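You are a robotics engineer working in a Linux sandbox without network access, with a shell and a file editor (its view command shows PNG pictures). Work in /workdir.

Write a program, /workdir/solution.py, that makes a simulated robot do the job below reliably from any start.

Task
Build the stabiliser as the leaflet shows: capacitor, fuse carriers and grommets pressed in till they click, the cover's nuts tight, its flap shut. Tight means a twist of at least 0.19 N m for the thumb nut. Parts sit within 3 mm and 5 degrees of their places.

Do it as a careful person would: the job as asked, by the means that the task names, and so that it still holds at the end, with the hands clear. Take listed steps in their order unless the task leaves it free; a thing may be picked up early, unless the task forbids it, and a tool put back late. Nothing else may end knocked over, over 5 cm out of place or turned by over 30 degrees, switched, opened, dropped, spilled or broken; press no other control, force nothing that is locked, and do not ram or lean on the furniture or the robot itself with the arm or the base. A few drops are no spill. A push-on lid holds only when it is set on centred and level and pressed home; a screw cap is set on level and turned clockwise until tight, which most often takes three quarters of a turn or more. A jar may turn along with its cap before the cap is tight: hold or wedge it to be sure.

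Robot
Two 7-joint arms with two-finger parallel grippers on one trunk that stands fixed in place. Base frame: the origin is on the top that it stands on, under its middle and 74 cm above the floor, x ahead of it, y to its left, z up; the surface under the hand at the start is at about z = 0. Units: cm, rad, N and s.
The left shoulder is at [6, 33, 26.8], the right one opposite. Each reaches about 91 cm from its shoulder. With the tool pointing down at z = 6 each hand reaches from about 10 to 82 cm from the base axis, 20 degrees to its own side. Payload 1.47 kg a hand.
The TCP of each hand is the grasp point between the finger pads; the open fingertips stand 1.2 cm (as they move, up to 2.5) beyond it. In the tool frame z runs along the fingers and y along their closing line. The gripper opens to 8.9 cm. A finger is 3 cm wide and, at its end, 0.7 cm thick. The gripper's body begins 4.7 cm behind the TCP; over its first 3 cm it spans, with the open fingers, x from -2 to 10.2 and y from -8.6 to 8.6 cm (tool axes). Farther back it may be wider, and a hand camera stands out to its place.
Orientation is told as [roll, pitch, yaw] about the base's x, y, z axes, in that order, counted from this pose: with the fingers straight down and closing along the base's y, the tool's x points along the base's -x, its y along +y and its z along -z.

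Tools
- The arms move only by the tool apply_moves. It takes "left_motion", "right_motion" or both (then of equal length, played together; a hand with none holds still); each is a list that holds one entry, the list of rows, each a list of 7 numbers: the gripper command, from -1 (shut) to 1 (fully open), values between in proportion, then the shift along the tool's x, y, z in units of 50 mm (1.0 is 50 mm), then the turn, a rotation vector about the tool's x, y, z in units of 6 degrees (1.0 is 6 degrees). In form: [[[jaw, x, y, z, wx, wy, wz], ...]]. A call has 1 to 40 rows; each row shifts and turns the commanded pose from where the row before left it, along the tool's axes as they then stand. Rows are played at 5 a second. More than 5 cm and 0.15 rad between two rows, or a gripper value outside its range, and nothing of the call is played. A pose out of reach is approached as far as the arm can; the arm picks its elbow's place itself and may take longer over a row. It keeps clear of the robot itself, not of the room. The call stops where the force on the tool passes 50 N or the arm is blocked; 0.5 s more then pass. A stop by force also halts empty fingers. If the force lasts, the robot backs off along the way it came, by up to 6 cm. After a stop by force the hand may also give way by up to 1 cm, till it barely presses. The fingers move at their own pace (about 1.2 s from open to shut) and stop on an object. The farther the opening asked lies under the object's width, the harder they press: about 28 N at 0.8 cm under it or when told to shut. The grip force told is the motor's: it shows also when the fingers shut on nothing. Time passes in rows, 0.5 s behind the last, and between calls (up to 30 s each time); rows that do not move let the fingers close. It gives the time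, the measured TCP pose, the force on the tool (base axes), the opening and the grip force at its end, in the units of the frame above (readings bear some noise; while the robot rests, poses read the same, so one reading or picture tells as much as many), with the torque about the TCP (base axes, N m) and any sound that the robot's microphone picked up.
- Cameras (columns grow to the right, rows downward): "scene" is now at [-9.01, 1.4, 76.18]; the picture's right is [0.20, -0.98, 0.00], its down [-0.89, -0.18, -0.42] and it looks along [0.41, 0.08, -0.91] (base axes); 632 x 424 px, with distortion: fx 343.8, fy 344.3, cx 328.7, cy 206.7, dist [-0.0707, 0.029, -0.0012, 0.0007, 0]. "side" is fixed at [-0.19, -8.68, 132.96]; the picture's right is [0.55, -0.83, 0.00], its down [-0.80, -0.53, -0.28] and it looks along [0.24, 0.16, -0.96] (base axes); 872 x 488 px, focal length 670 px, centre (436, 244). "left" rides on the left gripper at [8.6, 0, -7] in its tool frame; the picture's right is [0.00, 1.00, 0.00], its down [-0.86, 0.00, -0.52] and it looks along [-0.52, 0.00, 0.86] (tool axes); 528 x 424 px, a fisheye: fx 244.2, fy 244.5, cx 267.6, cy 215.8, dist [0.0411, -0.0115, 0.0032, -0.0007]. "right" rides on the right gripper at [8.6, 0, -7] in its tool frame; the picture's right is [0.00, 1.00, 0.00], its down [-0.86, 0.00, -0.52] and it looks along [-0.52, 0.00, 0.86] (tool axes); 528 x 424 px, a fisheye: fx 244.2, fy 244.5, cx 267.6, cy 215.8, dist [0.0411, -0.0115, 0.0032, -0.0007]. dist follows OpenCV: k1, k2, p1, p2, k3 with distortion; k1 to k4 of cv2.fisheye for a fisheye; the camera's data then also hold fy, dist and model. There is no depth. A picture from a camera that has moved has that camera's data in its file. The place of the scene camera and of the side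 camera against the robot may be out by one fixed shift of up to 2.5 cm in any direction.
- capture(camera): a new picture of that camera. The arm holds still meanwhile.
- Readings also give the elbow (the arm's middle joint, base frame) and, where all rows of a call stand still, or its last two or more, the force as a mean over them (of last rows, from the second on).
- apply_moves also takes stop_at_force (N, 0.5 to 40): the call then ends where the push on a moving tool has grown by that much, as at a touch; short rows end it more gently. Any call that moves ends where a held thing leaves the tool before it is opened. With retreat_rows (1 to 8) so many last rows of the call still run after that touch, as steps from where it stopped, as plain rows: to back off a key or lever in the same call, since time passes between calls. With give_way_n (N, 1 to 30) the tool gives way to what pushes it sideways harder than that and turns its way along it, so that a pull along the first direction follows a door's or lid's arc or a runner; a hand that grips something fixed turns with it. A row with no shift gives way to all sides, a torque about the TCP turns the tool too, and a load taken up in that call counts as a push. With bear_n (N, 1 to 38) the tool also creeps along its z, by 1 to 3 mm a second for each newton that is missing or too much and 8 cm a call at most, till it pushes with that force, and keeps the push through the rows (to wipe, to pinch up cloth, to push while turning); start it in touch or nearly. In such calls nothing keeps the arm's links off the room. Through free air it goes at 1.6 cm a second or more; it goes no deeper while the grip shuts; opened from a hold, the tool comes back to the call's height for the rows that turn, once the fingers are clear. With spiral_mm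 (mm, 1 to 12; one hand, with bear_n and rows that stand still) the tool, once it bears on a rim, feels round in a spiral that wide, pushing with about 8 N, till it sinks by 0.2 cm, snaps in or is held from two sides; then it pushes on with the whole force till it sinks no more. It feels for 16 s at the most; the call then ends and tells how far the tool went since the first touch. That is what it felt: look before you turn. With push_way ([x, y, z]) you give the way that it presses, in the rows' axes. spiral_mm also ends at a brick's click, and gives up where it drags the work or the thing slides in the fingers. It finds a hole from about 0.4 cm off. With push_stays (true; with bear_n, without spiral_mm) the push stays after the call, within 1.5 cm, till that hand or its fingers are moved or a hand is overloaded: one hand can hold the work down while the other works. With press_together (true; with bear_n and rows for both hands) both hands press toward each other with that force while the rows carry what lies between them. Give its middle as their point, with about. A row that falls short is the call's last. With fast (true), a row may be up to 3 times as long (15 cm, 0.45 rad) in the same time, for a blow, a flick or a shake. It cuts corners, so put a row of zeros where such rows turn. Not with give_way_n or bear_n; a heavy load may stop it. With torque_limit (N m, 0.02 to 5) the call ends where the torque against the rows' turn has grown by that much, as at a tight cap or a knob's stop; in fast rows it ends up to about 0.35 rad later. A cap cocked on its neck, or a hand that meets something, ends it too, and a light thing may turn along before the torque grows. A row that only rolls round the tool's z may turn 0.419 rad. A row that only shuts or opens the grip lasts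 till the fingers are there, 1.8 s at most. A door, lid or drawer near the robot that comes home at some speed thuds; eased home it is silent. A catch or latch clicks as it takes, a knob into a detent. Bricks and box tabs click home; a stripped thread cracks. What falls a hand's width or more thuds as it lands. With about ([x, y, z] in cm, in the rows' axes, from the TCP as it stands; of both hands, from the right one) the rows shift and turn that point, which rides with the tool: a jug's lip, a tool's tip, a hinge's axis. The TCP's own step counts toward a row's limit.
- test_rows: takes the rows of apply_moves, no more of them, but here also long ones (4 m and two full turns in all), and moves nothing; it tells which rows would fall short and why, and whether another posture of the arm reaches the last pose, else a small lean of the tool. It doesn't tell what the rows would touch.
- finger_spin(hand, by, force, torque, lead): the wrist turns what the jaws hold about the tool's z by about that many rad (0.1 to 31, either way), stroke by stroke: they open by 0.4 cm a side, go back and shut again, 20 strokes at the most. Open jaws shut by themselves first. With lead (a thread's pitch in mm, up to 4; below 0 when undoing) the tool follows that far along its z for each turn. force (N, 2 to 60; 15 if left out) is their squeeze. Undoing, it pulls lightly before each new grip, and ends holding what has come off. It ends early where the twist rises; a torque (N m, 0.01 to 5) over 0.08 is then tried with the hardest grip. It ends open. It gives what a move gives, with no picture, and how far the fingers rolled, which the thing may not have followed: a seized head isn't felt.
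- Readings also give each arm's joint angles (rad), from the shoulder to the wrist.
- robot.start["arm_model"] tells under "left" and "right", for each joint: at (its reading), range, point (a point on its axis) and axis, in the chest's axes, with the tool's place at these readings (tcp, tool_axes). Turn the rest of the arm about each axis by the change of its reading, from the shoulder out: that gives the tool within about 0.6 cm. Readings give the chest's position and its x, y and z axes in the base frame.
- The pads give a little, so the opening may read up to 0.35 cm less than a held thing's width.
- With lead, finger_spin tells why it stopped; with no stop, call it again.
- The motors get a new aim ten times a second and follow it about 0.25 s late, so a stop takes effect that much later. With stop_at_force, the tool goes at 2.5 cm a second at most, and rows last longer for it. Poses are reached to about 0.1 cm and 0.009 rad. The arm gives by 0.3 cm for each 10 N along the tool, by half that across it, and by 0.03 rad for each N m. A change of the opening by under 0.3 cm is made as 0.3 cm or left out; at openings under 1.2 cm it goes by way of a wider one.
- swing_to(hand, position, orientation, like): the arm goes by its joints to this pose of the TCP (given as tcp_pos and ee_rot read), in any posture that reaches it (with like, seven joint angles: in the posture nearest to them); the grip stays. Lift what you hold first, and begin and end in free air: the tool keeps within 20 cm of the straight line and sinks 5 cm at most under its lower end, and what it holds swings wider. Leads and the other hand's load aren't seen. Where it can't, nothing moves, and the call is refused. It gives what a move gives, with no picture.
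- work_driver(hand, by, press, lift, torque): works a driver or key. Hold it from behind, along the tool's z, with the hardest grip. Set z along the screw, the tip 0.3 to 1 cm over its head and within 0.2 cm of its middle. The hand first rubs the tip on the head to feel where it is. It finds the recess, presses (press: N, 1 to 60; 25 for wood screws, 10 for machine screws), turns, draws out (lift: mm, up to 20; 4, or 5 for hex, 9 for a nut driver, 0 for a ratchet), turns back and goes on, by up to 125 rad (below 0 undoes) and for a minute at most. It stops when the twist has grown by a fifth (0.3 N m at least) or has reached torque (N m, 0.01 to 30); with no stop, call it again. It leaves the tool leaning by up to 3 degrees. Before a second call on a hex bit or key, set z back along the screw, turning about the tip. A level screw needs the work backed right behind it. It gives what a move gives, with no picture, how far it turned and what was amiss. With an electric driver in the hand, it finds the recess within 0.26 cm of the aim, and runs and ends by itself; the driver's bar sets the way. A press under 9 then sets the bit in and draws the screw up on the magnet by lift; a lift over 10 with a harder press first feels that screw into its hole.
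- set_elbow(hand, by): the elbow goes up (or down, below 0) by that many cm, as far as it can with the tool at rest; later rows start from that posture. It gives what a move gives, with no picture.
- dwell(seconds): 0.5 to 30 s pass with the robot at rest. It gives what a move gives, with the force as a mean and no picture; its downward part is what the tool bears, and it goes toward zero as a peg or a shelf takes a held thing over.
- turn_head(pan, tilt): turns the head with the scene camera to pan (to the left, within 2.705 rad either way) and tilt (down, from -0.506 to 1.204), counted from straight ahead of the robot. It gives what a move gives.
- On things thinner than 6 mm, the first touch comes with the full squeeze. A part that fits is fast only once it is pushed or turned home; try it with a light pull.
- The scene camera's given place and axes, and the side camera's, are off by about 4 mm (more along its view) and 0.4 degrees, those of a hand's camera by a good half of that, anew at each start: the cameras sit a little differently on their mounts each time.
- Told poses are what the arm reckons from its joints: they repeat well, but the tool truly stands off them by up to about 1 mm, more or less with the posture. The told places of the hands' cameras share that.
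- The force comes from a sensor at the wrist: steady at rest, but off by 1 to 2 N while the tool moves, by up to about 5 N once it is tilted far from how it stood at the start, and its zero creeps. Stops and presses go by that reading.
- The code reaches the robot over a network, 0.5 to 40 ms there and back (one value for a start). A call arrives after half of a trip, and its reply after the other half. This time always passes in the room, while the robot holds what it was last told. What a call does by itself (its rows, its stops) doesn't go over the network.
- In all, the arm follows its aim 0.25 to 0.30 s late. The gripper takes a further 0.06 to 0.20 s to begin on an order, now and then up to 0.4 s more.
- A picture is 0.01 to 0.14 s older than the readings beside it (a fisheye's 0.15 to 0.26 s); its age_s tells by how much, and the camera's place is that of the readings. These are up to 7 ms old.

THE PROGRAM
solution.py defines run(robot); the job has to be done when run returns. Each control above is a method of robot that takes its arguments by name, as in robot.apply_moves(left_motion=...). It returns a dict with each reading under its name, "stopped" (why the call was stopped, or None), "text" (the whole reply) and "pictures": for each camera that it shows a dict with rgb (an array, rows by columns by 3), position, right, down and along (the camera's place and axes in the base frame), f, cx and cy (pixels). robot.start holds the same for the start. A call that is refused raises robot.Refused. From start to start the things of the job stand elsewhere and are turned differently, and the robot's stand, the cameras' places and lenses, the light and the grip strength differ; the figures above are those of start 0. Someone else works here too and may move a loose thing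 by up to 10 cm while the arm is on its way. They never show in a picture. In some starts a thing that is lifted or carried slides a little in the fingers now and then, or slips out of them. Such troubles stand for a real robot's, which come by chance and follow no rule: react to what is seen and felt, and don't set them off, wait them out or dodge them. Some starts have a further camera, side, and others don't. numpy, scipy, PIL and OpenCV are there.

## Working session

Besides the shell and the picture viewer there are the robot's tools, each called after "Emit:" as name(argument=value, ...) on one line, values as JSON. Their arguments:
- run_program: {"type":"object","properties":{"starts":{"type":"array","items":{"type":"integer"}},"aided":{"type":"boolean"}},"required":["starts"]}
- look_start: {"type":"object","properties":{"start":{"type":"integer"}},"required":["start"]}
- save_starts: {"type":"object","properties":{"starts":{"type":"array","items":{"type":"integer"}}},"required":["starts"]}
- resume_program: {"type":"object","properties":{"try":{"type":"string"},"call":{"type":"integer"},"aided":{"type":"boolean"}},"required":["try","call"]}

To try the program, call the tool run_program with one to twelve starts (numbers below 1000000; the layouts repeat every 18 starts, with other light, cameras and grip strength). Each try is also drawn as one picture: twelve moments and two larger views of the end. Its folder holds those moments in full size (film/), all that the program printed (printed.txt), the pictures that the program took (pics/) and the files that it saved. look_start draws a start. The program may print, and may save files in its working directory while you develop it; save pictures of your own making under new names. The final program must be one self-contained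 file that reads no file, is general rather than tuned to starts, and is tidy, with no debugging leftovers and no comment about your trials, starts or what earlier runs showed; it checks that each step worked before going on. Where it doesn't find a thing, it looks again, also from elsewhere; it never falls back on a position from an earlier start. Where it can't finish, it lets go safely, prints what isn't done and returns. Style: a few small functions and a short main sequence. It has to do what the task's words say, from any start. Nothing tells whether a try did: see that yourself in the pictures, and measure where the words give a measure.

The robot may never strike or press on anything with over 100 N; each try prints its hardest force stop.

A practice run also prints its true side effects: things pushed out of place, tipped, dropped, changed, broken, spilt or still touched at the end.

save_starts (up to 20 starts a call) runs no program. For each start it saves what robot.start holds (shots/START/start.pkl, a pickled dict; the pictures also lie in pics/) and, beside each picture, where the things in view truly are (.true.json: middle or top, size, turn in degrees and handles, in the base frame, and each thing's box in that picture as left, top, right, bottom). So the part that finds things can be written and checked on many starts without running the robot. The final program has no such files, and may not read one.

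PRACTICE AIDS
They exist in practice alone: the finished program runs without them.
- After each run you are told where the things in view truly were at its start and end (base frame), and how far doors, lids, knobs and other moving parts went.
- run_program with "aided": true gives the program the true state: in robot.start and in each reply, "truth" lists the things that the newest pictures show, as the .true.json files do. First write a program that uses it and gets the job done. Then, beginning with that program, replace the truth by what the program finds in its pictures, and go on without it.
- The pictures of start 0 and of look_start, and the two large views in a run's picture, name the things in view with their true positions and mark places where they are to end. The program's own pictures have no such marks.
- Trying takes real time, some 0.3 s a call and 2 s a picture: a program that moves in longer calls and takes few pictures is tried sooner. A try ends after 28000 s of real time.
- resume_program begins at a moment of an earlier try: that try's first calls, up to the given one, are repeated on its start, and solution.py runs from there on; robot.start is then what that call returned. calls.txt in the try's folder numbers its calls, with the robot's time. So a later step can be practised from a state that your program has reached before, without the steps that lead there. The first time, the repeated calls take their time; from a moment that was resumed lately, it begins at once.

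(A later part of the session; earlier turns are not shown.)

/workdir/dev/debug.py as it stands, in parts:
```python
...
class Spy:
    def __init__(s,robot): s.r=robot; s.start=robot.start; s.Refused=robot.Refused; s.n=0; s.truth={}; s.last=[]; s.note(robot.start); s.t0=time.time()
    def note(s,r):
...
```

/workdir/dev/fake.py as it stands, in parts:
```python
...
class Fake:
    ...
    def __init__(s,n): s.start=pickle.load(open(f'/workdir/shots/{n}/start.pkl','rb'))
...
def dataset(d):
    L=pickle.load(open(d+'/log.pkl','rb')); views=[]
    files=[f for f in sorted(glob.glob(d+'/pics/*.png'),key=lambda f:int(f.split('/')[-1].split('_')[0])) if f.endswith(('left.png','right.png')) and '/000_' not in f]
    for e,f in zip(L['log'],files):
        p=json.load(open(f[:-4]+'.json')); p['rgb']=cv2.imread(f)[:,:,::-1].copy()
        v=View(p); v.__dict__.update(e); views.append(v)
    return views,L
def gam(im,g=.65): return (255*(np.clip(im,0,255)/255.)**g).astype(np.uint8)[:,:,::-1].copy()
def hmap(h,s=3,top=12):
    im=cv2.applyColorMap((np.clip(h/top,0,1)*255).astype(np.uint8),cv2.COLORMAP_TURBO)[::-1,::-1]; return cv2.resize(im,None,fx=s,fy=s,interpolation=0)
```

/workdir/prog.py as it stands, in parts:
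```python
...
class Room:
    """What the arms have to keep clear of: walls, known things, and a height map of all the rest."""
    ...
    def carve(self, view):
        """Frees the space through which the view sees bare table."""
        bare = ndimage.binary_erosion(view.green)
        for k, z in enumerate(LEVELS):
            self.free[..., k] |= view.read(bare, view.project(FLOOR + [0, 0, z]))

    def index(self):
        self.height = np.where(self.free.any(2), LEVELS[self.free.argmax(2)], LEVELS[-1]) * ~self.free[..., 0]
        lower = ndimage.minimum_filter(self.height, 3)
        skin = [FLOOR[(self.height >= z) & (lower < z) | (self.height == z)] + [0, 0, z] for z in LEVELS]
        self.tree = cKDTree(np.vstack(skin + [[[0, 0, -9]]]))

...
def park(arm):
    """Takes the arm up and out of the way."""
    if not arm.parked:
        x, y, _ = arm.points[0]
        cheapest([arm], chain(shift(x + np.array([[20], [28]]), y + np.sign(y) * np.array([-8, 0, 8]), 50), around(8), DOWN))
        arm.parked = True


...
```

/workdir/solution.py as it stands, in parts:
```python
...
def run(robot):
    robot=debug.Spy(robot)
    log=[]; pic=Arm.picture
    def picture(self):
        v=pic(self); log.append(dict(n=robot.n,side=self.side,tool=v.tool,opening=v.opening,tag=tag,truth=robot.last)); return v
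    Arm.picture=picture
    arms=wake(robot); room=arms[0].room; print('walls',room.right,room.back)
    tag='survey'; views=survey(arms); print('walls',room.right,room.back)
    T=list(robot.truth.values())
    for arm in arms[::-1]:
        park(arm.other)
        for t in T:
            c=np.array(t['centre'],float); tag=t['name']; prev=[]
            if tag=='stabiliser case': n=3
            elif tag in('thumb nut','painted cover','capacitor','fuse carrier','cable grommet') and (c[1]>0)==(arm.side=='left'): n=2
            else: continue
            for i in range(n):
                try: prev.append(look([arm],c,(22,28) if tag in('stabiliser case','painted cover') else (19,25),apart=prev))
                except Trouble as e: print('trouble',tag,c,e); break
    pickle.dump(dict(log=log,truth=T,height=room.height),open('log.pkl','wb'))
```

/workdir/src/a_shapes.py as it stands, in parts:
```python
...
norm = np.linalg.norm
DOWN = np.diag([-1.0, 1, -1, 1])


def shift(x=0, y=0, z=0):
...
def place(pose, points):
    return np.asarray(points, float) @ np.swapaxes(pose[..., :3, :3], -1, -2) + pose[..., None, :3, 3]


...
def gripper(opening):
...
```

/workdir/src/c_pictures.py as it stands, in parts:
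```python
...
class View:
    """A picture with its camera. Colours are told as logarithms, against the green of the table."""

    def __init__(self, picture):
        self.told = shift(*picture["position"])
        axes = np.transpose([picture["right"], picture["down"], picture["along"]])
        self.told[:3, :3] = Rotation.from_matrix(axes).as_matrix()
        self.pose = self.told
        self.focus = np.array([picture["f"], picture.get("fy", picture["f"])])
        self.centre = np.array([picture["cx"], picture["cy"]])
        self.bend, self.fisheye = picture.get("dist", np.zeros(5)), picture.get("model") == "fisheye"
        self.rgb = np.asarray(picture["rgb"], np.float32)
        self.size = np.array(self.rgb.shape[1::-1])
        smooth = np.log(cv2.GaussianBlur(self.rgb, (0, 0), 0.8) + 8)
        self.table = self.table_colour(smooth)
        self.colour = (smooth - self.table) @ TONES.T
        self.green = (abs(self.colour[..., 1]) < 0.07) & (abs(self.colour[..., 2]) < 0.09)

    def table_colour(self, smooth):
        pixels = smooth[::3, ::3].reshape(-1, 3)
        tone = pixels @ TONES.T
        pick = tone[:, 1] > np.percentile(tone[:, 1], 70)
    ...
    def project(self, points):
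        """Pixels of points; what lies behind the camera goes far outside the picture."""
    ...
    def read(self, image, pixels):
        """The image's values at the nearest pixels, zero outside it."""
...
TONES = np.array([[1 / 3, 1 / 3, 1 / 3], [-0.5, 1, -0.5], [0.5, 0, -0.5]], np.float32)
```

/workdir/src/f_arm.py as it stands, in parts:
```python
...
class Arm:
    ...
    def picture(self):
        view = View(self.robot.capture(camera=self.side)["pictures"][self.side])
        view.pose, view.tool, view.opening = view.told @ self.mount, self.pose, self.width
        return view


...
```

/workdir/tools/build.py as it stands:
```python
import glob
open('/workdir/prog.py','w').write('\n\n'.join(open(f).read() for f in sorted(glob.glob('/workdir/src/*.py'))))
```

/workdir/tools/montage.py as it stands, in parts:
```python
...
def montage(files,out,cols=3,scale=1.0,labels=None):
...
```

View /workdir/v/m.png

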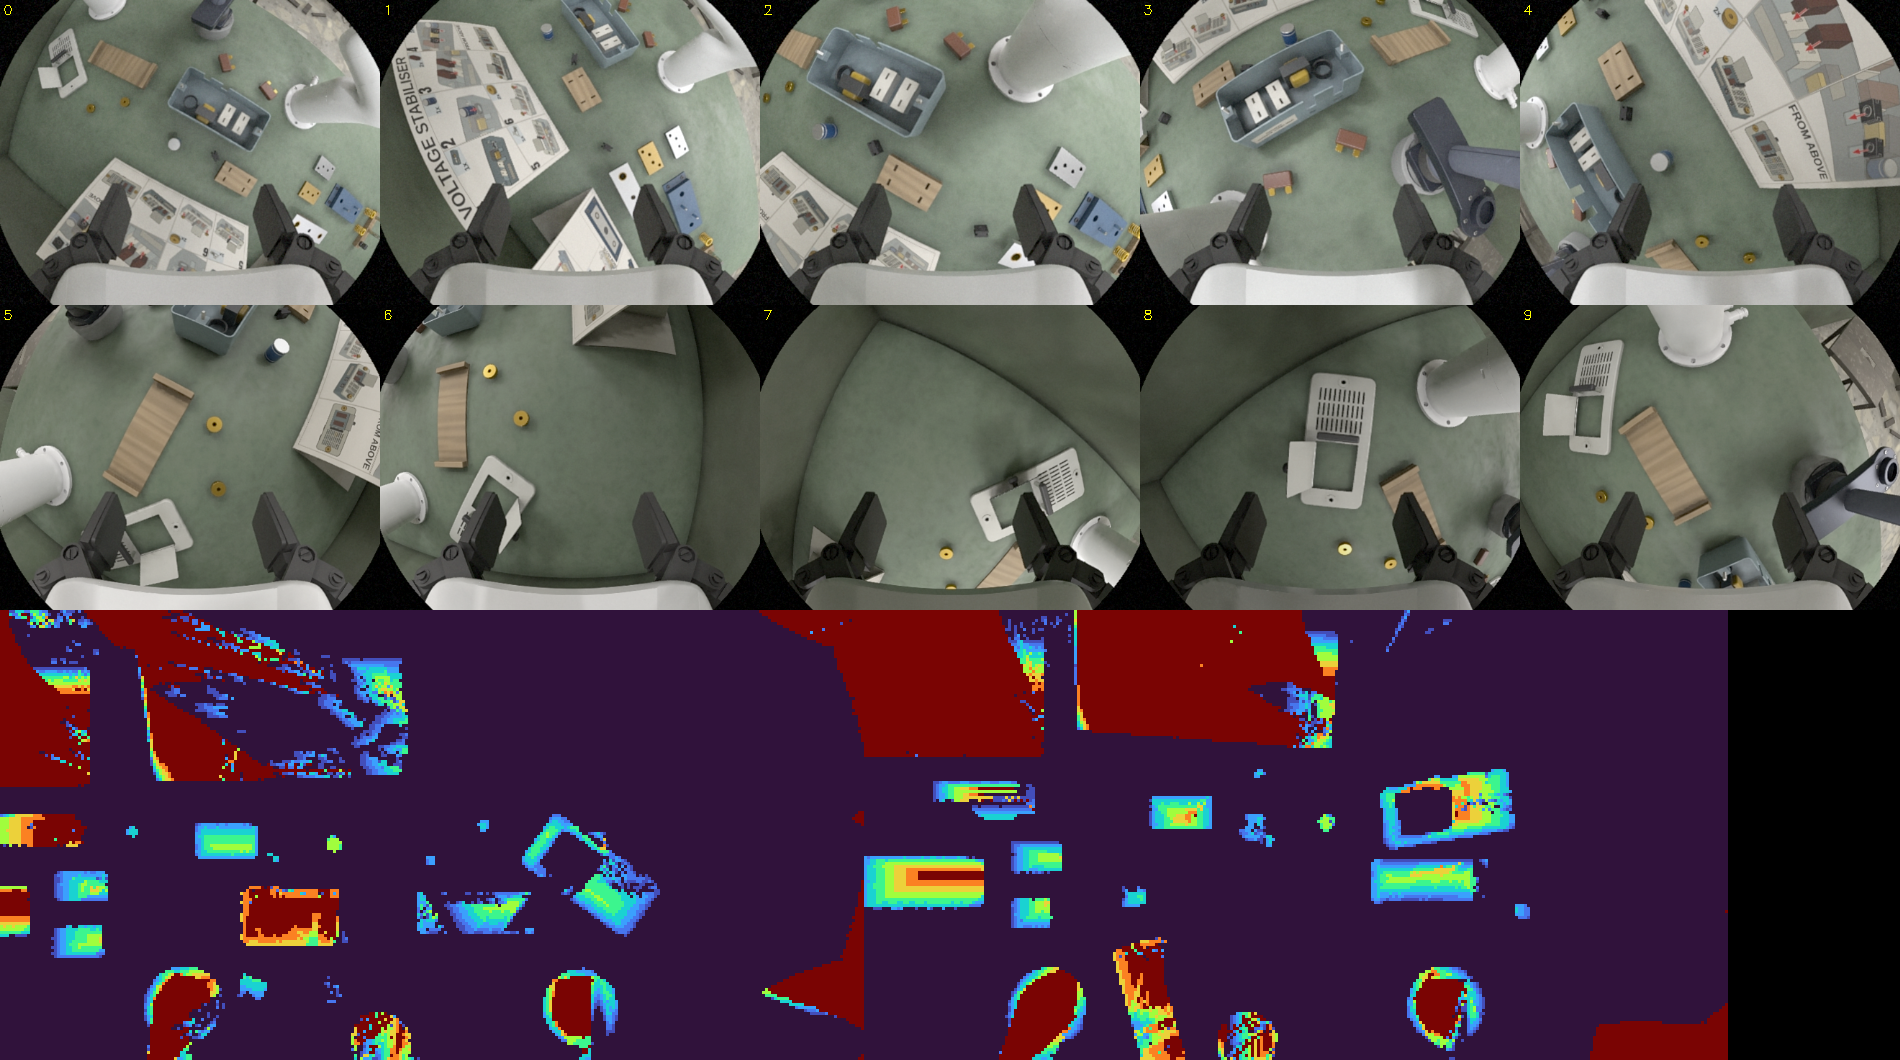

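```bash
cd /workdir; python - <<'E'
s=open('src/c_pictures.py').read()
s=s.replace('''        self.table = self.table_colour(smooth)
        self.colour = (smooth - self.table) @ TONES.T
        self.green = (abs(self.colour[..., 1]) < 0.07) & (abs(self.colour[..., 2]) < 0.09)

    def table_colour(self, smooth):
        pixels = smooth[::3, ::3].reshape(-1, 3)
''','''        self.clear = self.unhidden(tool, opening)
        self.table = self.table_colour(smooth[self.clear][::7])
        self.colour = (smooth - self.table) @ TONES.T
        self.green = (abs(self.colour[..., 1]) < 0.06) & (abs(self.colour[..., 2]) < 0.08) & self.clear & (abs(self.colour[..., 0] + 0.1) < 0.7)

    def unhidden(self, tool, opening):
        """The pixels that show the room, and neither the gripper nor the rim of the lens."""
        mask = np.ones(self.rgb.shape[:2], np.uint8)
        if tool is not None:
            column, row = np.meshgrid(*map(np.arange, self.size)) - self.centre[:, None, None]
            mask[(np.hypot(column, row) > 265) | (row > 138)] = 0
            fingers = gripper(opening)
            for middle, half in zip(fingers.middle[:8], fingers.half[:8]):
                outline = self.project(place(tool, middle + (half + 0.2) * CUBE))
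                cv2.fillConvexPoly(mask, cv2.convexHull(outline.round().astype(np.int32)), 0)
        return mask > 0

    def table_colour(self, pixels):
''')
s=s.replace("def __init__(self, picture):","def __init__(self, picture, tool=None, opening=0.0, mount=np.eye(4)):").replace("        self.pose = self.told\n","        self.pose, self.tool, self.opening = self.told @ mount, tool, opening\n")
open('src/c_pictures.py','w').write(s)
s=open('src/f_arm.py').read()
s=s.replace('''        view = View(self.robot.capture(camera=self.side)["pictures"][self.side])
        view.pose, view.tool, view.opening = view.told @ self.mount, self.pose, self.width
        return view
''','''        return View(self.robot.capture(camera=self.side)["pictures"][self.side], self.pose, self.width, self.mount)
''')
open('src/f_arm.py','w').write(s)
s=open('src/a_shapes.py').read()
s=s.replace("DOWN = np.diag([-1.0, 1, -1, 1])\n","DOWN = np.diag([-1.0, 1, -1, 1])\nCUBE = np.array(list(itertools.product((-1, 1), repeat=3)))\n")
open('src/a_shapes.py','w').write(s)
s=open('dev/fake.py').read()
s=s.replace("v=View(p); v.__dict__","v=View(p,e['tool'],e['opening']); v.__dict__")
open('dev/fake.py','w').write(s)
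s=open('dev/debug.py').read()
s=s.replace("s.t0=time.time()","s.t0=time.time(); s.out=sys.stdout; sys.stdout=open('log.txt','w',buffering=1)")
open('dev/debug.py','w').write(s)
s=open('solution.py').read()
s=s.replace("""    for arm in arms[::-1]:
        park(arm.other)
""","""    for arm in arms[::-1]:
        park(arm.other)
""").replace("(22,28) if tag in('stabiliser case','painted cover') else (19,25),apart=prev))","(24,30) if tag in('stabiliser case','painted cover') else (21,26),apart=prev)); room.carve(prev[-1]); room.index()")
open('solution.py','w').write(s)
E
python tools/build.py; python - <<'E'
import sys; sys.path.insert(0,'dev')
from fake import *
views,L=dataset('runs/012_start21')
ims=[]
for v in views[:10]:
    i=gam(v.rgb); i[v.green]=i[v.green]*.6+np.array([100,0,100])*.6; i[~v.clear]=i[~v.clear]*.5+np.array([0,0,100]); ims.append(cv2.resize(i,None,fx=.72,fy=.72))
montage(ims,'v/a.png',5,1)
hs=[]
for d in('runs/012_start21','runs/012_start23'):
    room=Room()
    for v in dataset(d)[0][:10]: room.carve(v)
    room.index(); hs.append(hmap(room.height))
a=cv2.imread('v/a.png'); b=np.hstack(hs); b=np.pad(b,((0,0),(0,a.shape[1]-b.shape[1]),(0,0)))
cv2.imwrite('v/m.png',np.vstack([a,b]))
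E
```

```text
(no output)
```

View /workdir/v/m.png

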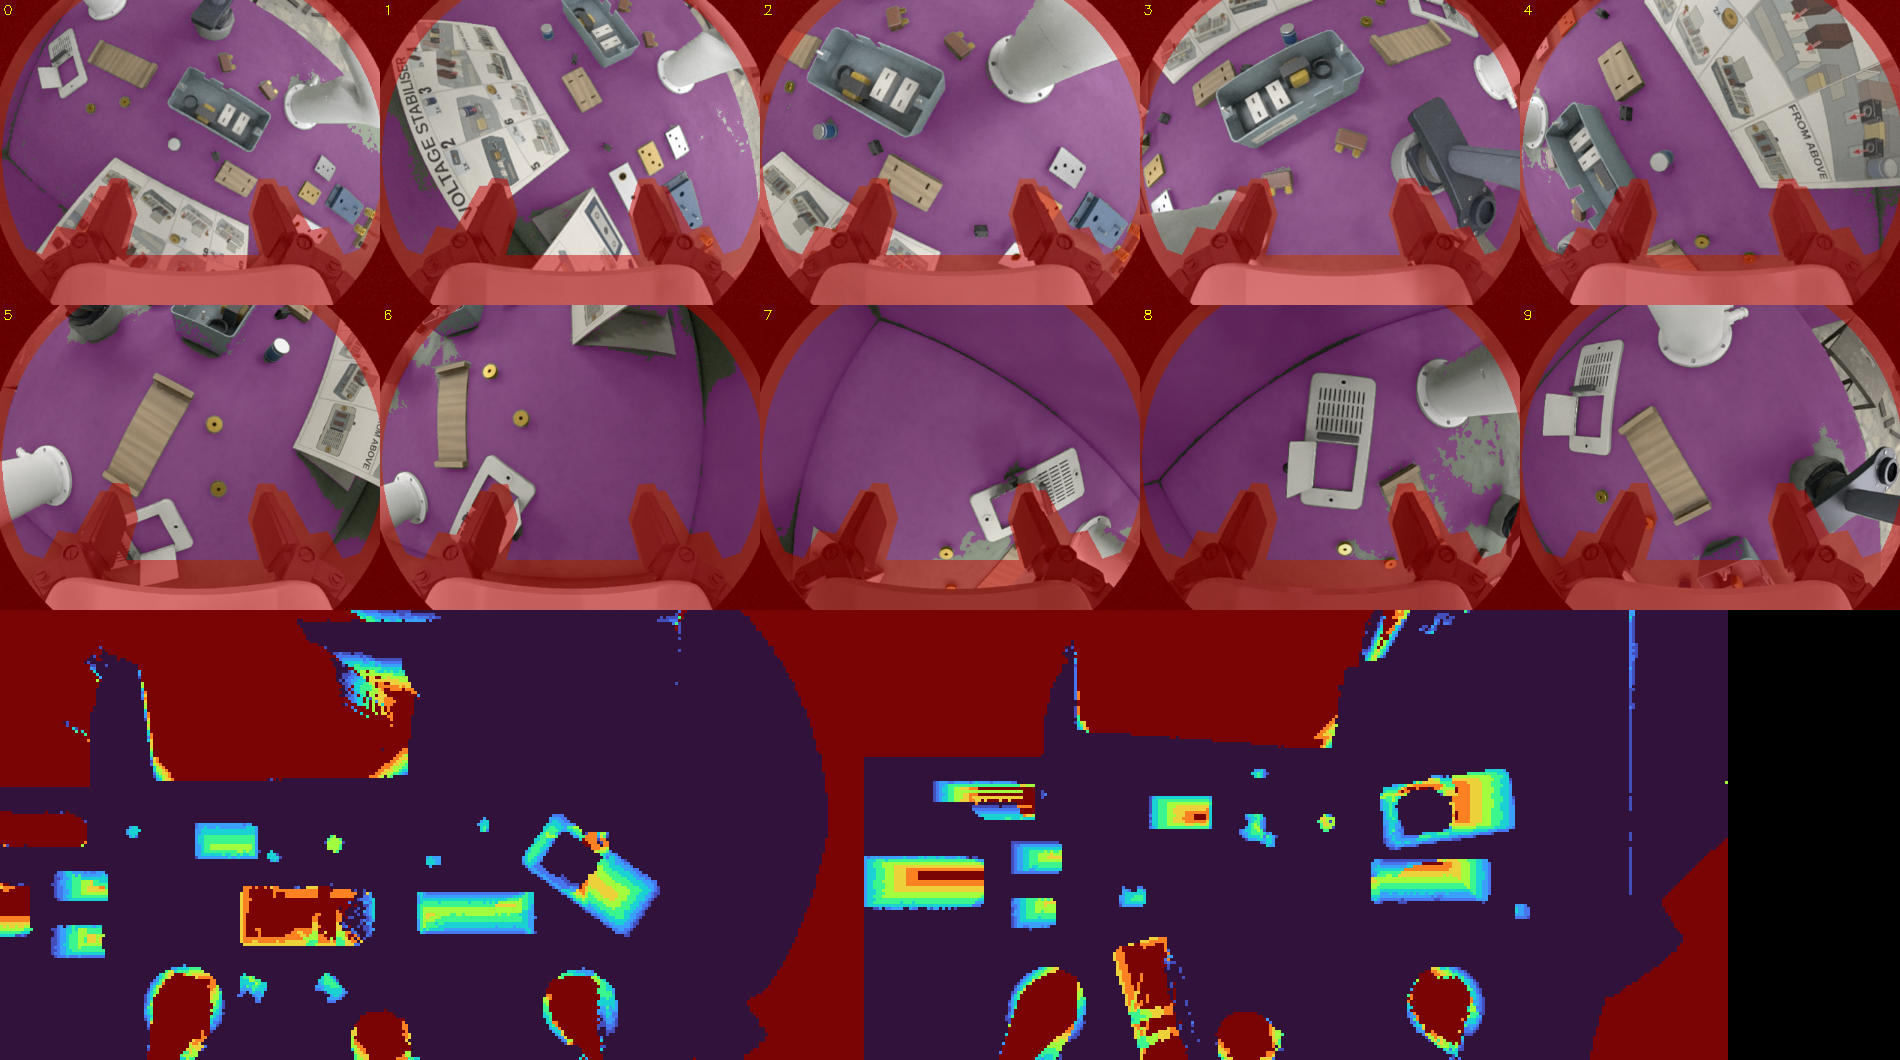

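```bash
cd /workdir; ls src; cat solution.py
```

```text
a_shapes.py
c_pictures.py
e_room.py
f_arm.py
g_look.py
import sys; sys.path[:0]=['/workdir','/workdir/dev']
from prog import *
import prog, debug, pickle
def run(robot):
    robot=debug.Spy(robot)
    log=[]; pic=Arm.picture
    def picture(self):
        v=pic(self); log.append(dict(n=robot.n,side=self.side,tool=v.tool,opening=v.opening,tag=tag,truth=robot.last)); return v
    Arm.picture=picture
    arms=wake(robot); room=arms[0].room; print('walls',room.right,room.back)
    tag='survey'; views=survey(arms); print('walls',room.right,room.back)
    T=list(robot.truth.values())
    for arm in arms[::-1]:
        park(arm.other)
        for t in T:
            c=np.array(t['centre'],float); tag=t['name']; prev=[]
            if tag=='stabiliser case': n=3
            elif tag in('thumb nut','painted cover','capacitor','fuse carrier','cable grommet') and (c[1]>0)==(arm.side=='left'): n=2
            else: continue
            for i in range(n):
                try: prev.append(look([arm],c,(24,30) if tag in('stabiliser case','painted cover') else (21,26),apart=prev)); room.carve(prev[-1]); room.index()
                except Trouble as e: print('trouble',tag,c,e); break
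    pickle.dump(dict(log=log,truth=T,height=room.height),open('log.pkl','wb'))
```

Emit:
run_program(starts=[18,19,20,24,26,27,28,30,31,32,33,35], aided=true)

```text
start 18: the program ran to its end; ended at 152 s after 94 calls; force stops 0; side effects: none; picture: runs/013_start18/film.png
truly, at the start (base frame, cm): stabiliser case middle [29.7, 15.8, 4.1], turned -96.0 degrees; painted cover middle [26.4, -23.3, 3.3], turned -98.0 degrees; capacitor middle [30.5, 32.0, 2.3], turned -99.0 degrees; fuse carrier middle [21.2, 38.6, 1.0], turned -146.0 degrees; fuse carrier middle [37.7, 13.3, 1.0], turned -37.0 degrees; cable grommet middle [15.1, 10.0, 1.2], turned 45.0 degrees; cable grommet middle [44.1, -0.6, 1.2], turned -75.0 degrees; thumb nut middle [35.4, -2.3, 0.7], turned 5.0 degrees; thumb nut middle [19.6, 7.4, 0.7], turned -75.0 degrees; stripper plate middle [35.6, 50.0, 0.5], turned -90.0 degrees; punch holder middle [45.1, 55.0, 2.8], turned -90.0 degrees; die plate middle [26.6, 50.0, 0.7], turned -90.0 degrees; leaflet middle [64.8, 18.7, 13.3], turned -87.0 degrees; fuse flap middle [23.0, -17.6, 4.7], turned to 112.6 degrees (shut 0.0, open 110.0)
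truly, at the end (base frame, cm): stabiliser case middle [29.7, 15.8, 4.1], turned -96.0 degrees; painted cover middle [26.4, -23.3, 3.3], turned -98.0 degrees; capacitor middle [30.5, 32.0, 2.3], turned -99.0 degrees; fuse carrier middle [21.2, 38.6, 1.0], turned -146.0 degrees; fuse carrier middle [37.7, 13.3, 1.0], turned -37.0 degrees; cable grommet middle [15.1, 10.0, 1.2], turned 45.0 degrees; cable grommet middle [44.1, -0.6, 1.2], turned -75.0 degrees; thumb nut middle [35.4, -2.3, 0.7], turned 5.0 degrees; thumb nut middle [19.6, 7.4, 0.7], turned -75.0 degrees; fuse flap middle [23.0, -17.6, 4.7], turned to 112.6 degrees (shut 0.0, open 110.0); die plate middle [26.6, 50.0, 0.7], turned -90.0 degrees
truly, parts that move: fuse flap turns from 0 (shut) to 110 (open) degrees: 112.6 at the start, 112.6 to 112.6 on the way, 112.6 at the end

start 19: the program crashed; ended at 95 s after 60 calls; force stops 0; side effects: none; picture: runs/013_start19/film.png
truly, at the start (base frame, cm): stabiliser case middle [25.0, 11.9, 4.1], turned 56.0 degrees; painted cover middle [47.2, -28.6, 2.1], turned 139.0 degrees; capacitor middle [31.6, 33.3, 2.3], turned -72.0 degrees; fuse carrier middle [43.1, 8.2, 1.0], turned 51.0 degrees; fuse carrier middle [36.7, 4.9, 1.0], turned -4.0 degrees; cable grommet middle [6.2, 19.9, 1.2], turned 73.0 degrees; cable grommet middle [42.3, 40.4, 1.2], turned 170.0 degrees; thumb nut middle [43.0, -3.8, 0.7], turned -87.0 degrees; thumb nut middle [51.7, -2.3, 0.7], turned -95.0 degrees; leaflet middle [64.7, 13.9, 13.3], turned -89.0 degrees; stripper plate middle [35.6, 50.0, 0.5], turned -90.0 degrees; punch holder middle [45.1, 55.0, 2.8], turned -90.0 degrees; die plate middle [26.6, 50.0, 0.7], turned -90.0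 degrees; fuse flap middle [53.6, -29.0, 4.4], turned to 114.1 degrees (shut 0.0, open 110.0)
truly, at the end (base frame, cm): stabiliser case middle [25.0, 11.9, 4.1], turned 56.0 degrees; painted cover middle [47.2, -28.6, 2.1], turned 139.0 degrees; capacitor middle [31.6, 33.3, 2.3], turned -72.0 degrees; fuse carrier middle [43.1, 8.2, 1.0], turned 51.0 degrees; fuse carrier middle [36.7, 4.9, 1.0], turned -4.0 degrees; cable grommet middle [6.2, 19.9, 1.2], turned 73.0 degrees; cable grommet middle [42.3, 40.4, 1.2], turned 170.0 degrees; thumb nut middle [43.0, -3.8, 0.7], turned -87.0 degrees; thumb nut middle [51.7, -2.3, 0.7], turned -95.0 degrees; leaflet middle [64.7, 13.9, 13.3], turned -89.0 degrees; fuse flap middle [53.6, -29.0, 4.4], turned to 114.1 degrees (shut 0.0, open 110.0)
truly, parts that move: fuse flap turns from 0 (shut) to 110 (open) degrees: 114.1 at the start, 114.1 to 114.1 on the way, 114.1 at the end
Traceback (most recent call last):
  File "solution.py", line 14, in run
    park(arm.other)
    ~~~~^^^^^^^^^^^
  File "/workdir/prog.py", line 485, in park
    cheapest([arm], chain(shift(x + np.array([[20], [28]]), y + np.sign(y) * np.array([-8, 0, 8]), 50), around(8), DOWN))
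    ~~~~~~~~^^^^^^^^^^^^^^^^^^^^^^^^^^^^^^^^^^^^^^^^^^^^^^^^^^^^^^^^^^^^^^^^^^^^^^^^^^^^^^^^^^^^^^^^^^^^^^^^^^^^^^^^^^^^^
  File "/workdir/prog.py", line 478, in cheapest
    raise Trouble("no arm can get there")
prog.Trouble: no arm can get there

start 20: the program ran to its end; ended at 153 s after 88 calls; force stops 0; side effects: none; picture: runs/013_start20/film.png
truly, at the start (base frame, cm): stabiliser case middle [23.5, -5.2, 4.1], turned 144.0 degrees; painted cover middle [45.6, -45.4, 2.1], turned -158.0 degrees; capacitor middle [28.6, 10.7, 2.3], turned -139.0 degrees; fuse carrier middle [41.0, 21.1, 2.4], turned -78.0 degrees; fuse carrier middle [22.2, 23.8, 1.0], turned 136.0 degrees; cable grommet middle [39.6, 32.4, 1.2], turned 33.0 degrees; cable grommet middle [41.4, -6.3, 1.2], turned 157.0 degrees; thumb nut middle [40.4, -16.0, 0.7], turned 9.0 degrees; thumb nut middle [50.1, -19.3, 0.7], turned 38.0 degrees; leaflet middle [61.2, 13.5, 13.3], turned -94.0 degrees; stripper plate middle [35.6, 40.0, 0.5], turned -90.0 degrees; punch holder middle [45.1, 45.0, 2.8], turned -90.0 degrees; die plate middle [26.6, 40.0, 0.7], turned -90.0 degrees; fuse flap middle [48.7, -39.8, 4.4], turned to 114.1 degrees (shut 0.0, open 110.0)
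truly, at the end (base frame, cm): stabiliser case middle [23.5, -5.2, 4.1], turned 144.0 degrees; painted cover middle [45.6, -45.4, 2.1], turned -158.0 degrees; capacitor middle [28.6, 10.7, 2.3], turned -139.0 degrees; fuse carrier middle [41.0, 21.1, 2.4], turned -78.0 degrees; fuse carrier middle [22.2, 23.8, 1.0], turned 136.0 degrees; cable grommet middle [39.6, 32.4, 1.2], turned 33.0 degrees; cable grommet middle [41.4, -6.3, 1.2], turned 157.0 degrees; thumb nut middle [40.4, -16.0, 0.7], turned 9.0 degrees; thumb nut middle [50.1, -19.3, 0.7], turned 38.0 degrees; stripper plate middle [35.6, 40.0, 0.5], turned -90.0 degrees; punch holder middle [45.1, 45.0, 2.8], turned -90.0 degrees; die plate middle [26.6, 40.0, 0.7], turned -90.0 degrees; leaflet middle [61.2, 13.5, 13.3], turned -94.0 degrees; leaflet middle [62.4, 60.0, 13.3], turned -90.0 degrees
truly, parts that move: fuse flap turns from 0 (shut) to 110 (open) degrees: 114.1 at the start, 114.1 to 114.1 on the way, 114.1 at the end

start 24: the program ran to its end; ended at 125 s after 83 calls; force stops 0; side effects: none; picture: runs/013_start24/film.png
truly, at the start (base frame, cm): stabiliser case middle [16.6, -16.2, 4.1], turned 10.0 degrees; painted cover middle [18.0, -49.0, 2.4], turned -114.0 degrees; capacitor middle [37.4, -17.7, 2.3], turned -82.0 degrees; fuse carrier middle [15.3, -2.4, 1.0], turned -120.0 degrees; fuse carrier middle [28.3, 8.7, 1.0], turned 122.0 degrees; cable grommet middle [25.6, 5.7, 1.2], turned 6.0 degrees; cable grommet middle [48.7, -5.8, 1.2], turned 10.0 degrees; thumb nut middle [26.4, -60.3, 0.7], turned 99.0 degrees; thumb nut middle [57.4, -46.0, 0.7], turned -76.0 degrees; leaflet middle [63.4, -15.2, 13.3], turned -96.0 degrees;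 fuse flap middle [16.3, -42.8, 4.6], turned to 112.8 degrees (shut 0.0, open 110.0); stripper plate middle [35.6, 20.0, 0.5], turned -90.0 degrees; punch holder middle [45.1, 25.0, 2.8], turned -90.0 degrees; die plate middle [26.6, 20.0, 0.7], turned -90.0 degrees
truly, at the end (base frame, cm): stabiliser case middle [16.6, -16.2, 4.1], turned 10.0 degrees; painted cover middle [18.0, -49.0, 2.4], turned -114.0 degrees; capacitor middle [37.4, -17.7, 2.3], turned -82.0 degrees; fuse carrier middle [15.3, -2.4, 1.0], turned -120.0 degrees; fuse carrier middle [28.3, 8.7, 1.0], turned 122.0 degrees; cable grommet middle [25.6, 5.7, 1.2], turned 6.0 degrees; cable grommet middle [48.7, -5.8, 1.2], turned 10.0 degrees; thumb nut middle [26.4, -60.3, 0.7], turned 99.0 degrees; thumb nut middle [57.4, -46.0, 0.7], turned -76.0 degrees; die plate middle [26.6, 20.0, 0.7], turned -90.0 degrees; stripper plate middle [35.6, 20.0, 0.5], turned -90.0 degrees; punch holder middle [45.1, 25.0, 2.8], turned -90.0 degrees; leaflet middle [63.4, -15.2, 13.3], turned -96.0 degrees
truly, parts that move: fuse flap turns from 0 (shut) to 110 (open) degrees: 112.8 at the start, 112.8 to 112.8 on the way, 112.8 at the end

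start 26: the program ran to its end; ended at 136 s after 88 calls; force stops 0; side effects: none; picture: runs/013_start26/film.png
truly, at the start (base frame, cm): stabiliser case middle [24.3, 1.1, 4.1], turned -10.0 degrees; painted cover middle [54.9, -40.2, 2.1], turned 47.0 degrees; capacitor middle [13.5, -11.7, 2.3], turned -85.0 degrees; fuse carrier middle [36.3, 14.0, 1.0], turned 9.0 degrees; fuse carrier middle [34.7, -13.2, 1.0], turned 13.0 degrees; cable grommet middle [29.0, 14.9, 1.2], turned 129.0 degrees; cable grommet middle [43.0, 30.3, 1.2], turned -134.0 degrees; thumb nut middle [43.4, -15.1, 0.7], turned 150.0 degrees; thumb nut middle [58.0, -33.2, 0.7], turned -171.0 degrees; fuse flap middle [54.4, -46.6, 4.4], turned to 114.1 degrees (shut 0.0, open 110.0); leaflet middle [60.5, 10.9, 13.3], turned -92.0 degrees
truly, at the end (base frame, cm): stabiliser case middle [24.3, 1.1, 4.1], turned -10.0 degrees; painted cover middle [54.9, -40.2, 2.1], turned 47.0 degrees; capacitor middle [13.5, -11.7, 2.3], turned -85.0 degrees; fuse carrier middle [36.3, 14.0, 1.0], turned 9.0 degrees; fuse carrier middle [34.7, -13.2, 1.0], turned 13.0 degrees; cable grommet middle [29.0, 14.9, 1.2], turned 129.0 degrees; cable grommet middle [43.0, 30.3, 1.2], turned -134.0 degrees; thumb nut middle [43.4, -15.1, 0.7], turned 150.0 degrees; thumb nut middle [58.0, -33.2, 0.7], turned -171.0 degrees; punch holder middle [45.1, 45.0, 2.8], turned -90.0 degrees; stripper plate middle [35.6, 40.0, 0.5], turned -90.0 degrees; die plate middle [26.6, 40.0, 0.7], turned -90.0 degrees; leaflet middle [60.5, 10.9, 13.3], turned -92.0 degrees; leaflet middle [62.4, 60.0, 13.3], turned -90.0 degrees
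truly, parts that move: fuse flap turns from 0 (shut) to 110 (open) degrees: 114.1 at the start, 114.1 to 114.1 on the way, 114.1 at the end

start 27: the program ran to its end; ended at 125 s after 87 calls; force stops 0; side effects: none; picture: runs/013_start27/film.png
truly, at the start (base frame, cm): stabiliser case middle [24.0, -0.1, 4.1], turned -118.0 degrees; painted cover middle [46.9, -41.6, 2.1], turned -85.0 degrees; capacitor middle [21.1, 17.0, 2.3], turned -44.0 degrees; fuse carrier middle [34.8, 8.5, 1.8], turned 18.0 degrees; fuse carrier middle [36.8, 3.4, 1.0], turned -170.0 degrees; cable grommet middle [25.1, 24.0, 1.2], turned 86.0 degrees; cable grommet middle [46.7, -1.3, 1.2], turned 34.0 degrees; thumb nut middle [44.5, -40.2, 0.7], turned 142.0 degrees; thumb nut middle [39.5, -12.5, 0.7], turned -146.0 degrees; fuse flap middle [42.5, -36.9, 4.4], turned to 115.0 degrees (shut 0.0, open 110.0); leaflet middle [67.1, 4.8, 13.3], turned -93.0 degrees; stripper plate middle [35.6, 40.0, 0.5], turned -90.0 degrees; punch holder middle [45.1, 45.0, 2.8], turned -90.0 degrees; die plate middle [26.6, 40.0, 0.7], turned -90.0 degrees
truly, at the end (base frame, cm): stabiliser case middle [24.0, -0.1, 4.1], turned -118.0 degrees; painted cover middle [46.9, -41.6, 2.1], turned -85.0 degrees; capacitor middle [21.1, 17.0, 2.3], turned -44.0 degrees; fuse carrier middle [34.8, 8.5, 1.8], turned 18.0 degrees; fuse carrier middle [36.8, 3.4, 1.0], turned -170.0 degrees; cable grommet middle [25.1, 24.0, 1.2], turned 86.0 degrees; cable grommet middle [46.7, -1.3, 1.2], turned 34.0 degrees; thumb nut middle [44.5, -40.2, 0.7], turned 142.0 degrees; thumb nut middle [39.5, -12.5, 0.7], turned -146.0 degrees; die plate middle [26.6, 40.0,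 0.7], turned -90.0 degrees; stripper plate middle [35.6, 40.0, 0.5], turned -90.0 degrees; punch holder middle [45.1, 45.0, 2.8], turned -90.0 degrees
truly, parts that move: fuse flap turns from 0 (shut) to 110 (open) degrees: 115 at the start, 115 to 115 on the way, 115 at the end

start 28: the program ran to its end; ended at 133 s after 91 calls; force stops 0; side effects: none; picture: runs/013_start28/film.png
truly, at the start (base frame, cm): stabiliser case middle [22.4, -5.9, 4.1], turned 42.0 degrees; painted cover middle [25.6, -40.5, 3.1], turned -123.0 degrees; capacitor middle [24.0, 15.6, 2.3], turned -36.0 degrees; fuse carrier middle [47.8, -14.6, 1.0], turned 102.0 degrees; fuse carrier middle [44.2, -18.7, 1.0], turned -138.0 degrees; cable grommet middle [43.2, -11.9, 1.2], turned -1.0 degrees; cable grommet middle [37.6, 21.4, 1.2], turned 109.0 degrees; thumb nut middle [43.9, -28.0, 0.7], turned 108.0 degrees; thumb nut middle [38.0, -10.2, 0.7], turned 167.0 degrees; fuse flap middle [25.0, -33.9, 4.7], turned to 115.0 degrees (shut 0.0, open 110.0); stripper plate middle [35.6, 30.0, 0.5], turned -90.0 degrees; punch holder middle [45.1, 35.0, 2.8], turned -90.0 degrees; die plate middle [26.6, 30.0, 0.7], turned -90.0 degrees; leaflet middle [64.1, -11.7, 13.3], turned -88.0 degrees
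truly, at the end (base frame, cm): stabiliser case middle [22.4, -5.9, 4.1], turned 42.0 degrees; painted cover middle [25.6, -40.5, 3.1], turned -123.0 degrees; capacitor middle [24.0, 15.6, 2.3], turned -36.0 degrees; fuse carrier middle [47.8, -14.6, 1.0], turned 102.0 degrees; fuse carrier middle [44.2, -18.7, 1.0], turned -138.0 degrees; cable grommet middle [43.2, -11.9, 1.2], turned -1.0 degrees; cable grommet middle [37.6, 21.4, 1.2], turned 109.0 degrees; thumb nut middle [43.9, -28.0, 0.7], turned 108.0 degrees; thumb nut middle [38.0, -10.2, 0.7], turned 167.0 degrees; stripper plate middle [35.6, 30.0, 0.5], turned -90.0 degrees; punch holder middle [45.1, 35.0, 2.8], turned -90.0 degrees; die plate middle [26.6, 30.0, 0.7], turned -90.0 degrees; leaflet middle [62.5, 50.0, 13.3], turned -90.0 degrees; leaflet middle [64.1, -11.7, 13.3], turned -88.0 degrees
truly, parts that move: fuse flap turns from 0 (shut) to 110 (open) degrees: 115 at the start, 115 to 115 on the way, 115 at the end

start 30: the program ran to its end; ended at 144 s after 93 calls; force stops 0; side effects: none; picture: runs/013_start30/film.png
truly, at the start (base frame, cm): stabiliser case middle [32.5, 6.6, 4.1], turned -97.0 degrees; painted cover middle [31.1, -32.6, 3.3], turned 102.0 degrees; capacitor middle [42.2, 1.5, 2.3], turned -19.0 degrees; fuse carrier middle [40.5, 24.5, 1.0], turned -108.0 degrees; fuse carrier middle [51.3, 22.3, 1.0], turned -16.0 degrees; cable grommet middle [32.6, -8.4, 1.2], turned -80.0 degrees; cable grommet middle [18.9, 14.4, 1.2], turned 131.0 degrees; thumb nut middle [47.8, 5.0, 0.7], turned 32.0 degrees; thumb nut middle [41.2, -13.1, 0.7], turned 99.0 degrees; punch holder middle [45.1, 45.0, 2.8], turned -90.0 degrees; stripper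 plate middle [35.6, 40.0, 0.5], turned -90.0 degrees; die plate middle [26.6, 40.0, 0.7], turned -90.0 degrees; fuse flap middle [36.0, -36.1, 6.1], turned to 109.9 degrees (shut 0.0, open 110.0); leaflet middle [66.8, 6.2, 13.3], turned -86.0 degrees
truly, at the end (base frame, cm): stabiliser case middle [32.5, 6.6, 4.1], turned -97.0 degrees; painted cover middle [31.1, -32.6, 3.3], turned 102.0 degrees; capacitor middle [42.2, 1.5, 2.3], turned -19.0 degrees; fuse carrier middle [40.5, 24.5, 1.0], turned -108.0 degrees; fuse carrier middle [51.3, 22.3, 1.0], turned -16.0 degrees; cable grommet middle [32.6, -8.4, 1.2], turned -80.0 degrees; cable grommet middle [18.9, 14.4, 1.2], turned 131.0 degrees; thumb nut middle [47.8, 5.0, 0.7], turned 32.0 degrees; thumb nut middle [41.2, -13.1, 0.7], turned 99.0 degrees; leaflet middle [66.8, 6.2, 13.3], turned -86.0 degrees; stripper plate middle [35.6, 40.0, 0.5], turned -90.0 degrees; punch holder middle [45.1, 45.0, 2.8], turned -90.0 degrees; die plate middle [26.6, 40.0, 0.7], turned -90.0 degrees; fuse flap middle [36.0, -36.1, 6.1], turned to 109.9 degrees (shut 0.0, open 110.0)
truly, parts that move: fuse flap turns from 0 (shut) to 110 (open) degrees: 109.9 at the start, 109.9 to 109.9 on the way, 109.9 at the end

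start 31: the program ran to its end; ended at 123 s after 85 calls; force stops 0; side effects: none; picture: runs/013_start31/film.png
truly, at the start (base frame, cm): stabiliser case middle [19.2, 6.7, 4.1], turned 103.0 degrees; painted cover middle [26.4, -24.0, 3.2], turned 1.0 degrees; capacitor middle [28.4, 29.9, 2.3], turned 170.0 degrees; fuse carrier middle [34.9, -11.2, 1.0], turned -160.0 degrees; fuse carrier middle [38.3, -3.2, 1.0], turned 19.0 degrees; cable grommet middle [23.8, 29.2, 1.2], turned 14.0 degrees; cable grommet middle [30.3, 37.8, 1.2], turned 75.0 degrees; thumb nut middle [36.9, 7.8, 0.7], turned -29.0 degrees; thumb nut middle [43.2, -42.5, 0.7], turned 124.0 degrees; leaflet middle [58.7, 4.4, 13.3], turned -93.0 degrees; punch holder middle [40.1, 50.0, 2.8], turned -90.0 degrees; stripper plate middle [30.6, 45.0, 0.5], turned -90.0 degrees; fuse flap middle [21.6, -27.9, 5.8], turned to 110.7 degrees (shut 0.0, open 110.0); die plate middle [21.6, 45.0, 0.7], turned -90.0 degrees
truly, at the end (base frame, cm): stabiliser case middle [19.2, 6.7, 4.1], turned 103.0 degrees; painted cover middle [26.4, -24.0, 3.2], turned 1.0 degrees; capacitor middle [28.4, 29.9, 2.3], turned 170.0 degrees; fuse carrier middle [34.9, -11.2, 1.0], turned -160.0 degrees; fuse carrier middle [38.3, -3.2, 1.0], turned 19.0 degrees; cable grommet middle [23.8, 29.2, 1.2], turned 14.0 degrees; cable grommet middle [30.3, 37.8, 1.2], turned 75.0 degrees; thumb nut middle [36.9, 7.8, 0.7], turned -29.0 degrees; thumb nut middle [43.2, -42.5, 0.7], turned 124.0 degrees; leaflet middle [58.7, 4.4, 13.3], turned -93.0 degrees; stripper plate middle [30.6, 45.0, 0.5], turned -90.0 degrees; fuse flap middle [21.6, -27.9, 5.8], turned to 110.7 degrees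 (shut 0.0, open 110.0); die plate middle [21.6, 45.0, 0.7], turned -90.0 degrees; punch holder middle [40.1, 50.0, 2.8], turned -90.0 degrees
truly, parts that move: fuse flap turns from 0 (shut) to 110 (open) degrees: 110.7 at the start, 110.7 to 110.7 on the way, 110.7 at the end

start 32: the program ran to its end; ended at 128 s after 86 calls; force stops 0; side effects: none; picture: runs/013_start32/film.png
truly, at the start (base frame, cm): stabiliser case middle [20.4, -11.1, 4.1], turned 4.0 degrees; painted cover middle [33.1, -38.1, 2.9], turned 92.0 degrees; capacitor middle [37.3, 5.8, 2.3], turned -100.0 degrees; fuse carrier middle [45.0, 32.5, 1.0], turned 46.0 degrees; fuse carrier middle [16.7, 10.1, 1.0], turned 13.0 degrees; cable grommet middle [25.7, 9.5, 1.2], turned 164.0 degrees; cable grommet middle [32.4, 5.1, 1.2], turned 140.0 degrees; thumb nut middle [49.2, -26.1, 0.7], turned -33.0 degrees; thumb nut middle [43.6, -10.6, 0.7], turned -23.0 degrees; fuse flap middle [37.3, -43.3, 4.4], turned to 115.0 degrees (shut 0.0, open 110.0); leaflet middle [60.7, -1.5, 13.3], turned -92.0 degrees; stripper plate middle [35.6, 40.0, 0.5], turned -90.0 degrees; die plate middle [26.6, 40.0, 0.7], turned -90.0 degrees; punch holder middle [45.1, 45.0, 2.8], turned -90.0 degrees
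truly, at the end (base frame, cm): stabiliser case middle [20.4, -11.1, 4.1], turned 4.0 degrees; painted cover middle [33.1, -38.1, 2.9], turned 92.0 degrees; capacitor middle [37.3, 5.8, 2.3], turned -100.0 degrees; fuse carrier middle [45.0, 32.5, 1.0], turned 46.0 degrees; fuse carrier middle [16.7, 10.1, 1.0], turned 13.0 degrees; cable grommet middle [25.7, 9.5, 1.2], turned 164.0 degrees; cable grommet middle [32.4, 5.1, 1.2], turned 140.0 degrees; thumb nut middle [49.2, -26.1, 0.7], turned -33.0 degrees; thumb nut middle [43.6, -10.6, 0.7], turned -23.0 degrees; leaflet middle [60.7, -1.5, 13.3], turned -92.0 degrees; stripper plate middle [35.6, 40.0, 0.5], turned -90.0 degrees; die plate middle [26.6, 40.0, 0.7], turned -90.0 degrees; punch holder middle [45.1, 45.0, 2.8], turned -90.0 degrees
truly, parts that move: fuse flap turns from 0 (shut) to 110 (open) degrees: 115 at the start, 115 to 115 on the way, 115 at the end

start 33: the program ran to its end; ended at 125 s after 89 calls; force stops 0; side effects: none; picture: runs/013_start33/film.png
truly, at the start (base frame, cm): stabiliser case middle [24.1, 0.1, 4.1], turned -89.0 degrees; painted cover middle [37.3, -28.5, 2.5], turned -108.0 degrees; capacitor middle [35.4, 9.2, 2.3], turned 113.0 degrees; fuse carrier middle [38.5, 30.8, 1.0], turned -109.0 degrees; fuse carrier middle [36.4, 18.9, 1.0], turned -136.0 degrees; cable grommet middle [17.9, 16.3, 1.2], turned 76.0 degrees; cable grommet middle [10.5, -3.0, 1.2], turned 143.0 degrees; thumb nut middle [43.3, 1.7, 0.7], turned 75.0 degrees; thumb nut middle [46.6, -15.8, 0.7], turned 74.0 degrees; fuse flap middle [35.1, -22.4, 4.9], turned to 115.0 degrees (shut 0.0, open 110.0); leaflet middle [61.4, -8.0, 13.3], turned -90.0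 degrees; stripper plate middle [35.6, 40.0, 0.5], turned -90.0 degrees; punch holder middle [45.1, 45.0, 2.8], turned -90.0 degrees; die plate middle [26.6, 40.0, 0.7], turned -90.0 degrees
truly, at the end (base frame, cm): stabiliser case middle [24.1, 0.1, 4.1], turned -89.0 degrees; painted cover middle [37.3, -28.5, 2.5], turned -108.0 degrees; capacitor middle [35.4, 9.2, 2.3], turned 113.0 degrees; fuse carrier middle [38.5, 30.8, 1.0], turned -109.0 degrees; fuse carrier middle [36.4, 18.9, 1.0], turned -136.0 degrees; cable grommet middle [17.9, 16.3, 1.2], turned 76.0 degrees; cable grommet middle [10.5, -3.0, 1.2], turned 143.0 degrees; thumb nut middle [43.3, 1.7, 0.7], turned 75.0 degrees; thumb nut middle [46.6, -15.8, 0.7], turned 74.0 degrees; leaflet middle [61.4, -8.0, 13.3], turned -90.0 degrees; stripper plate middle [35.6, 40.0, 0.5], turned -90.0 degrees; fuse flap middle [35.1, -22.4, 4.9], turned to 115.0 degrees (shut 0.0, open 110.0); punch holder middle [45.1, 45.0, 2.8], turned -90.0 degrees; die plate middle [26.6, 40.0, 0.7], turned -90.0 degrees
truly, parts that move: fuse flap turns from 0 (shut) to 110 (open) degrees: 115 at the start, 115 to 115 on the way, 115 at the end

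start 35: the program ran to its end; ended at 131 s after 80 calls; force stops 0; side effects: none; picture: runs/013_start35/film.png
truly, at the start (base frame, cm): stabiliser case middle [34.8, -12.6, 4.1], turned -92.0 degrees; painted cover middle [31.2, -44.5, 2.8], turned 108.0 degrees; capacitor middle [25.8, 3.3, 2.3], turned 39.0 degrees; fuse carrier middle [25.1, -9.4, 1.0], turned -43.0 degrees; fuse carrier middle [3.9, 23.9, 1.0], turned 90.0 degrees; cable grommet middle [11.9, 0.9, 1.2], turned 128.0 degrees; cable grommet middle [35.4, 5.3, 1.2], turned -49.0 degrees; thumb nut middle [0.8, -18.7, 0.7], turned 101.0 degrees; thumb nut middle [28.8, -39.0, 0.7], turned 162.0 degrees; leaflet middle [56.1, 0.9, 13.3], turned -96.0 degrees; fuse flap middle [36.7, -48.3, 4.4], turned to 115.0 degrees (shut 0.0, open 110.0)
truly, at the end (base frame, cm): stabiliser case middle [34.8, -12.6, 4.1], turned -92.0 degrees; painted cover middle [31.2, -44.5, 2.8], turned 108.0 degrees; capacitor middle [25.8, 3.3, 2.3], turned 39.0 degrees; fuse carrier middle [25.1, -9.4, 1.0], turned -43.0 degrees; fuse carrier middle [3.9, 23.9, 1.0], turned 90.0 degrees; cable grommet middle [11.9, 0.9, 1.2], turned 128.0 degrees; cable grommet middle [35.4, 5.3, 1.2], turned -49.0 degrees; thumb nut middle [0.8, -18.7, 0.7], turned 101.0 degrees; thumb nut middle [28.8, -39.0, 0.7], turned 162.0 degrees
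truly, parts that move: fuse flap turns from 0 (shut) to 110 (open) degrees: 115 at the start, 115 to 115 on the way, 115 at the end
```

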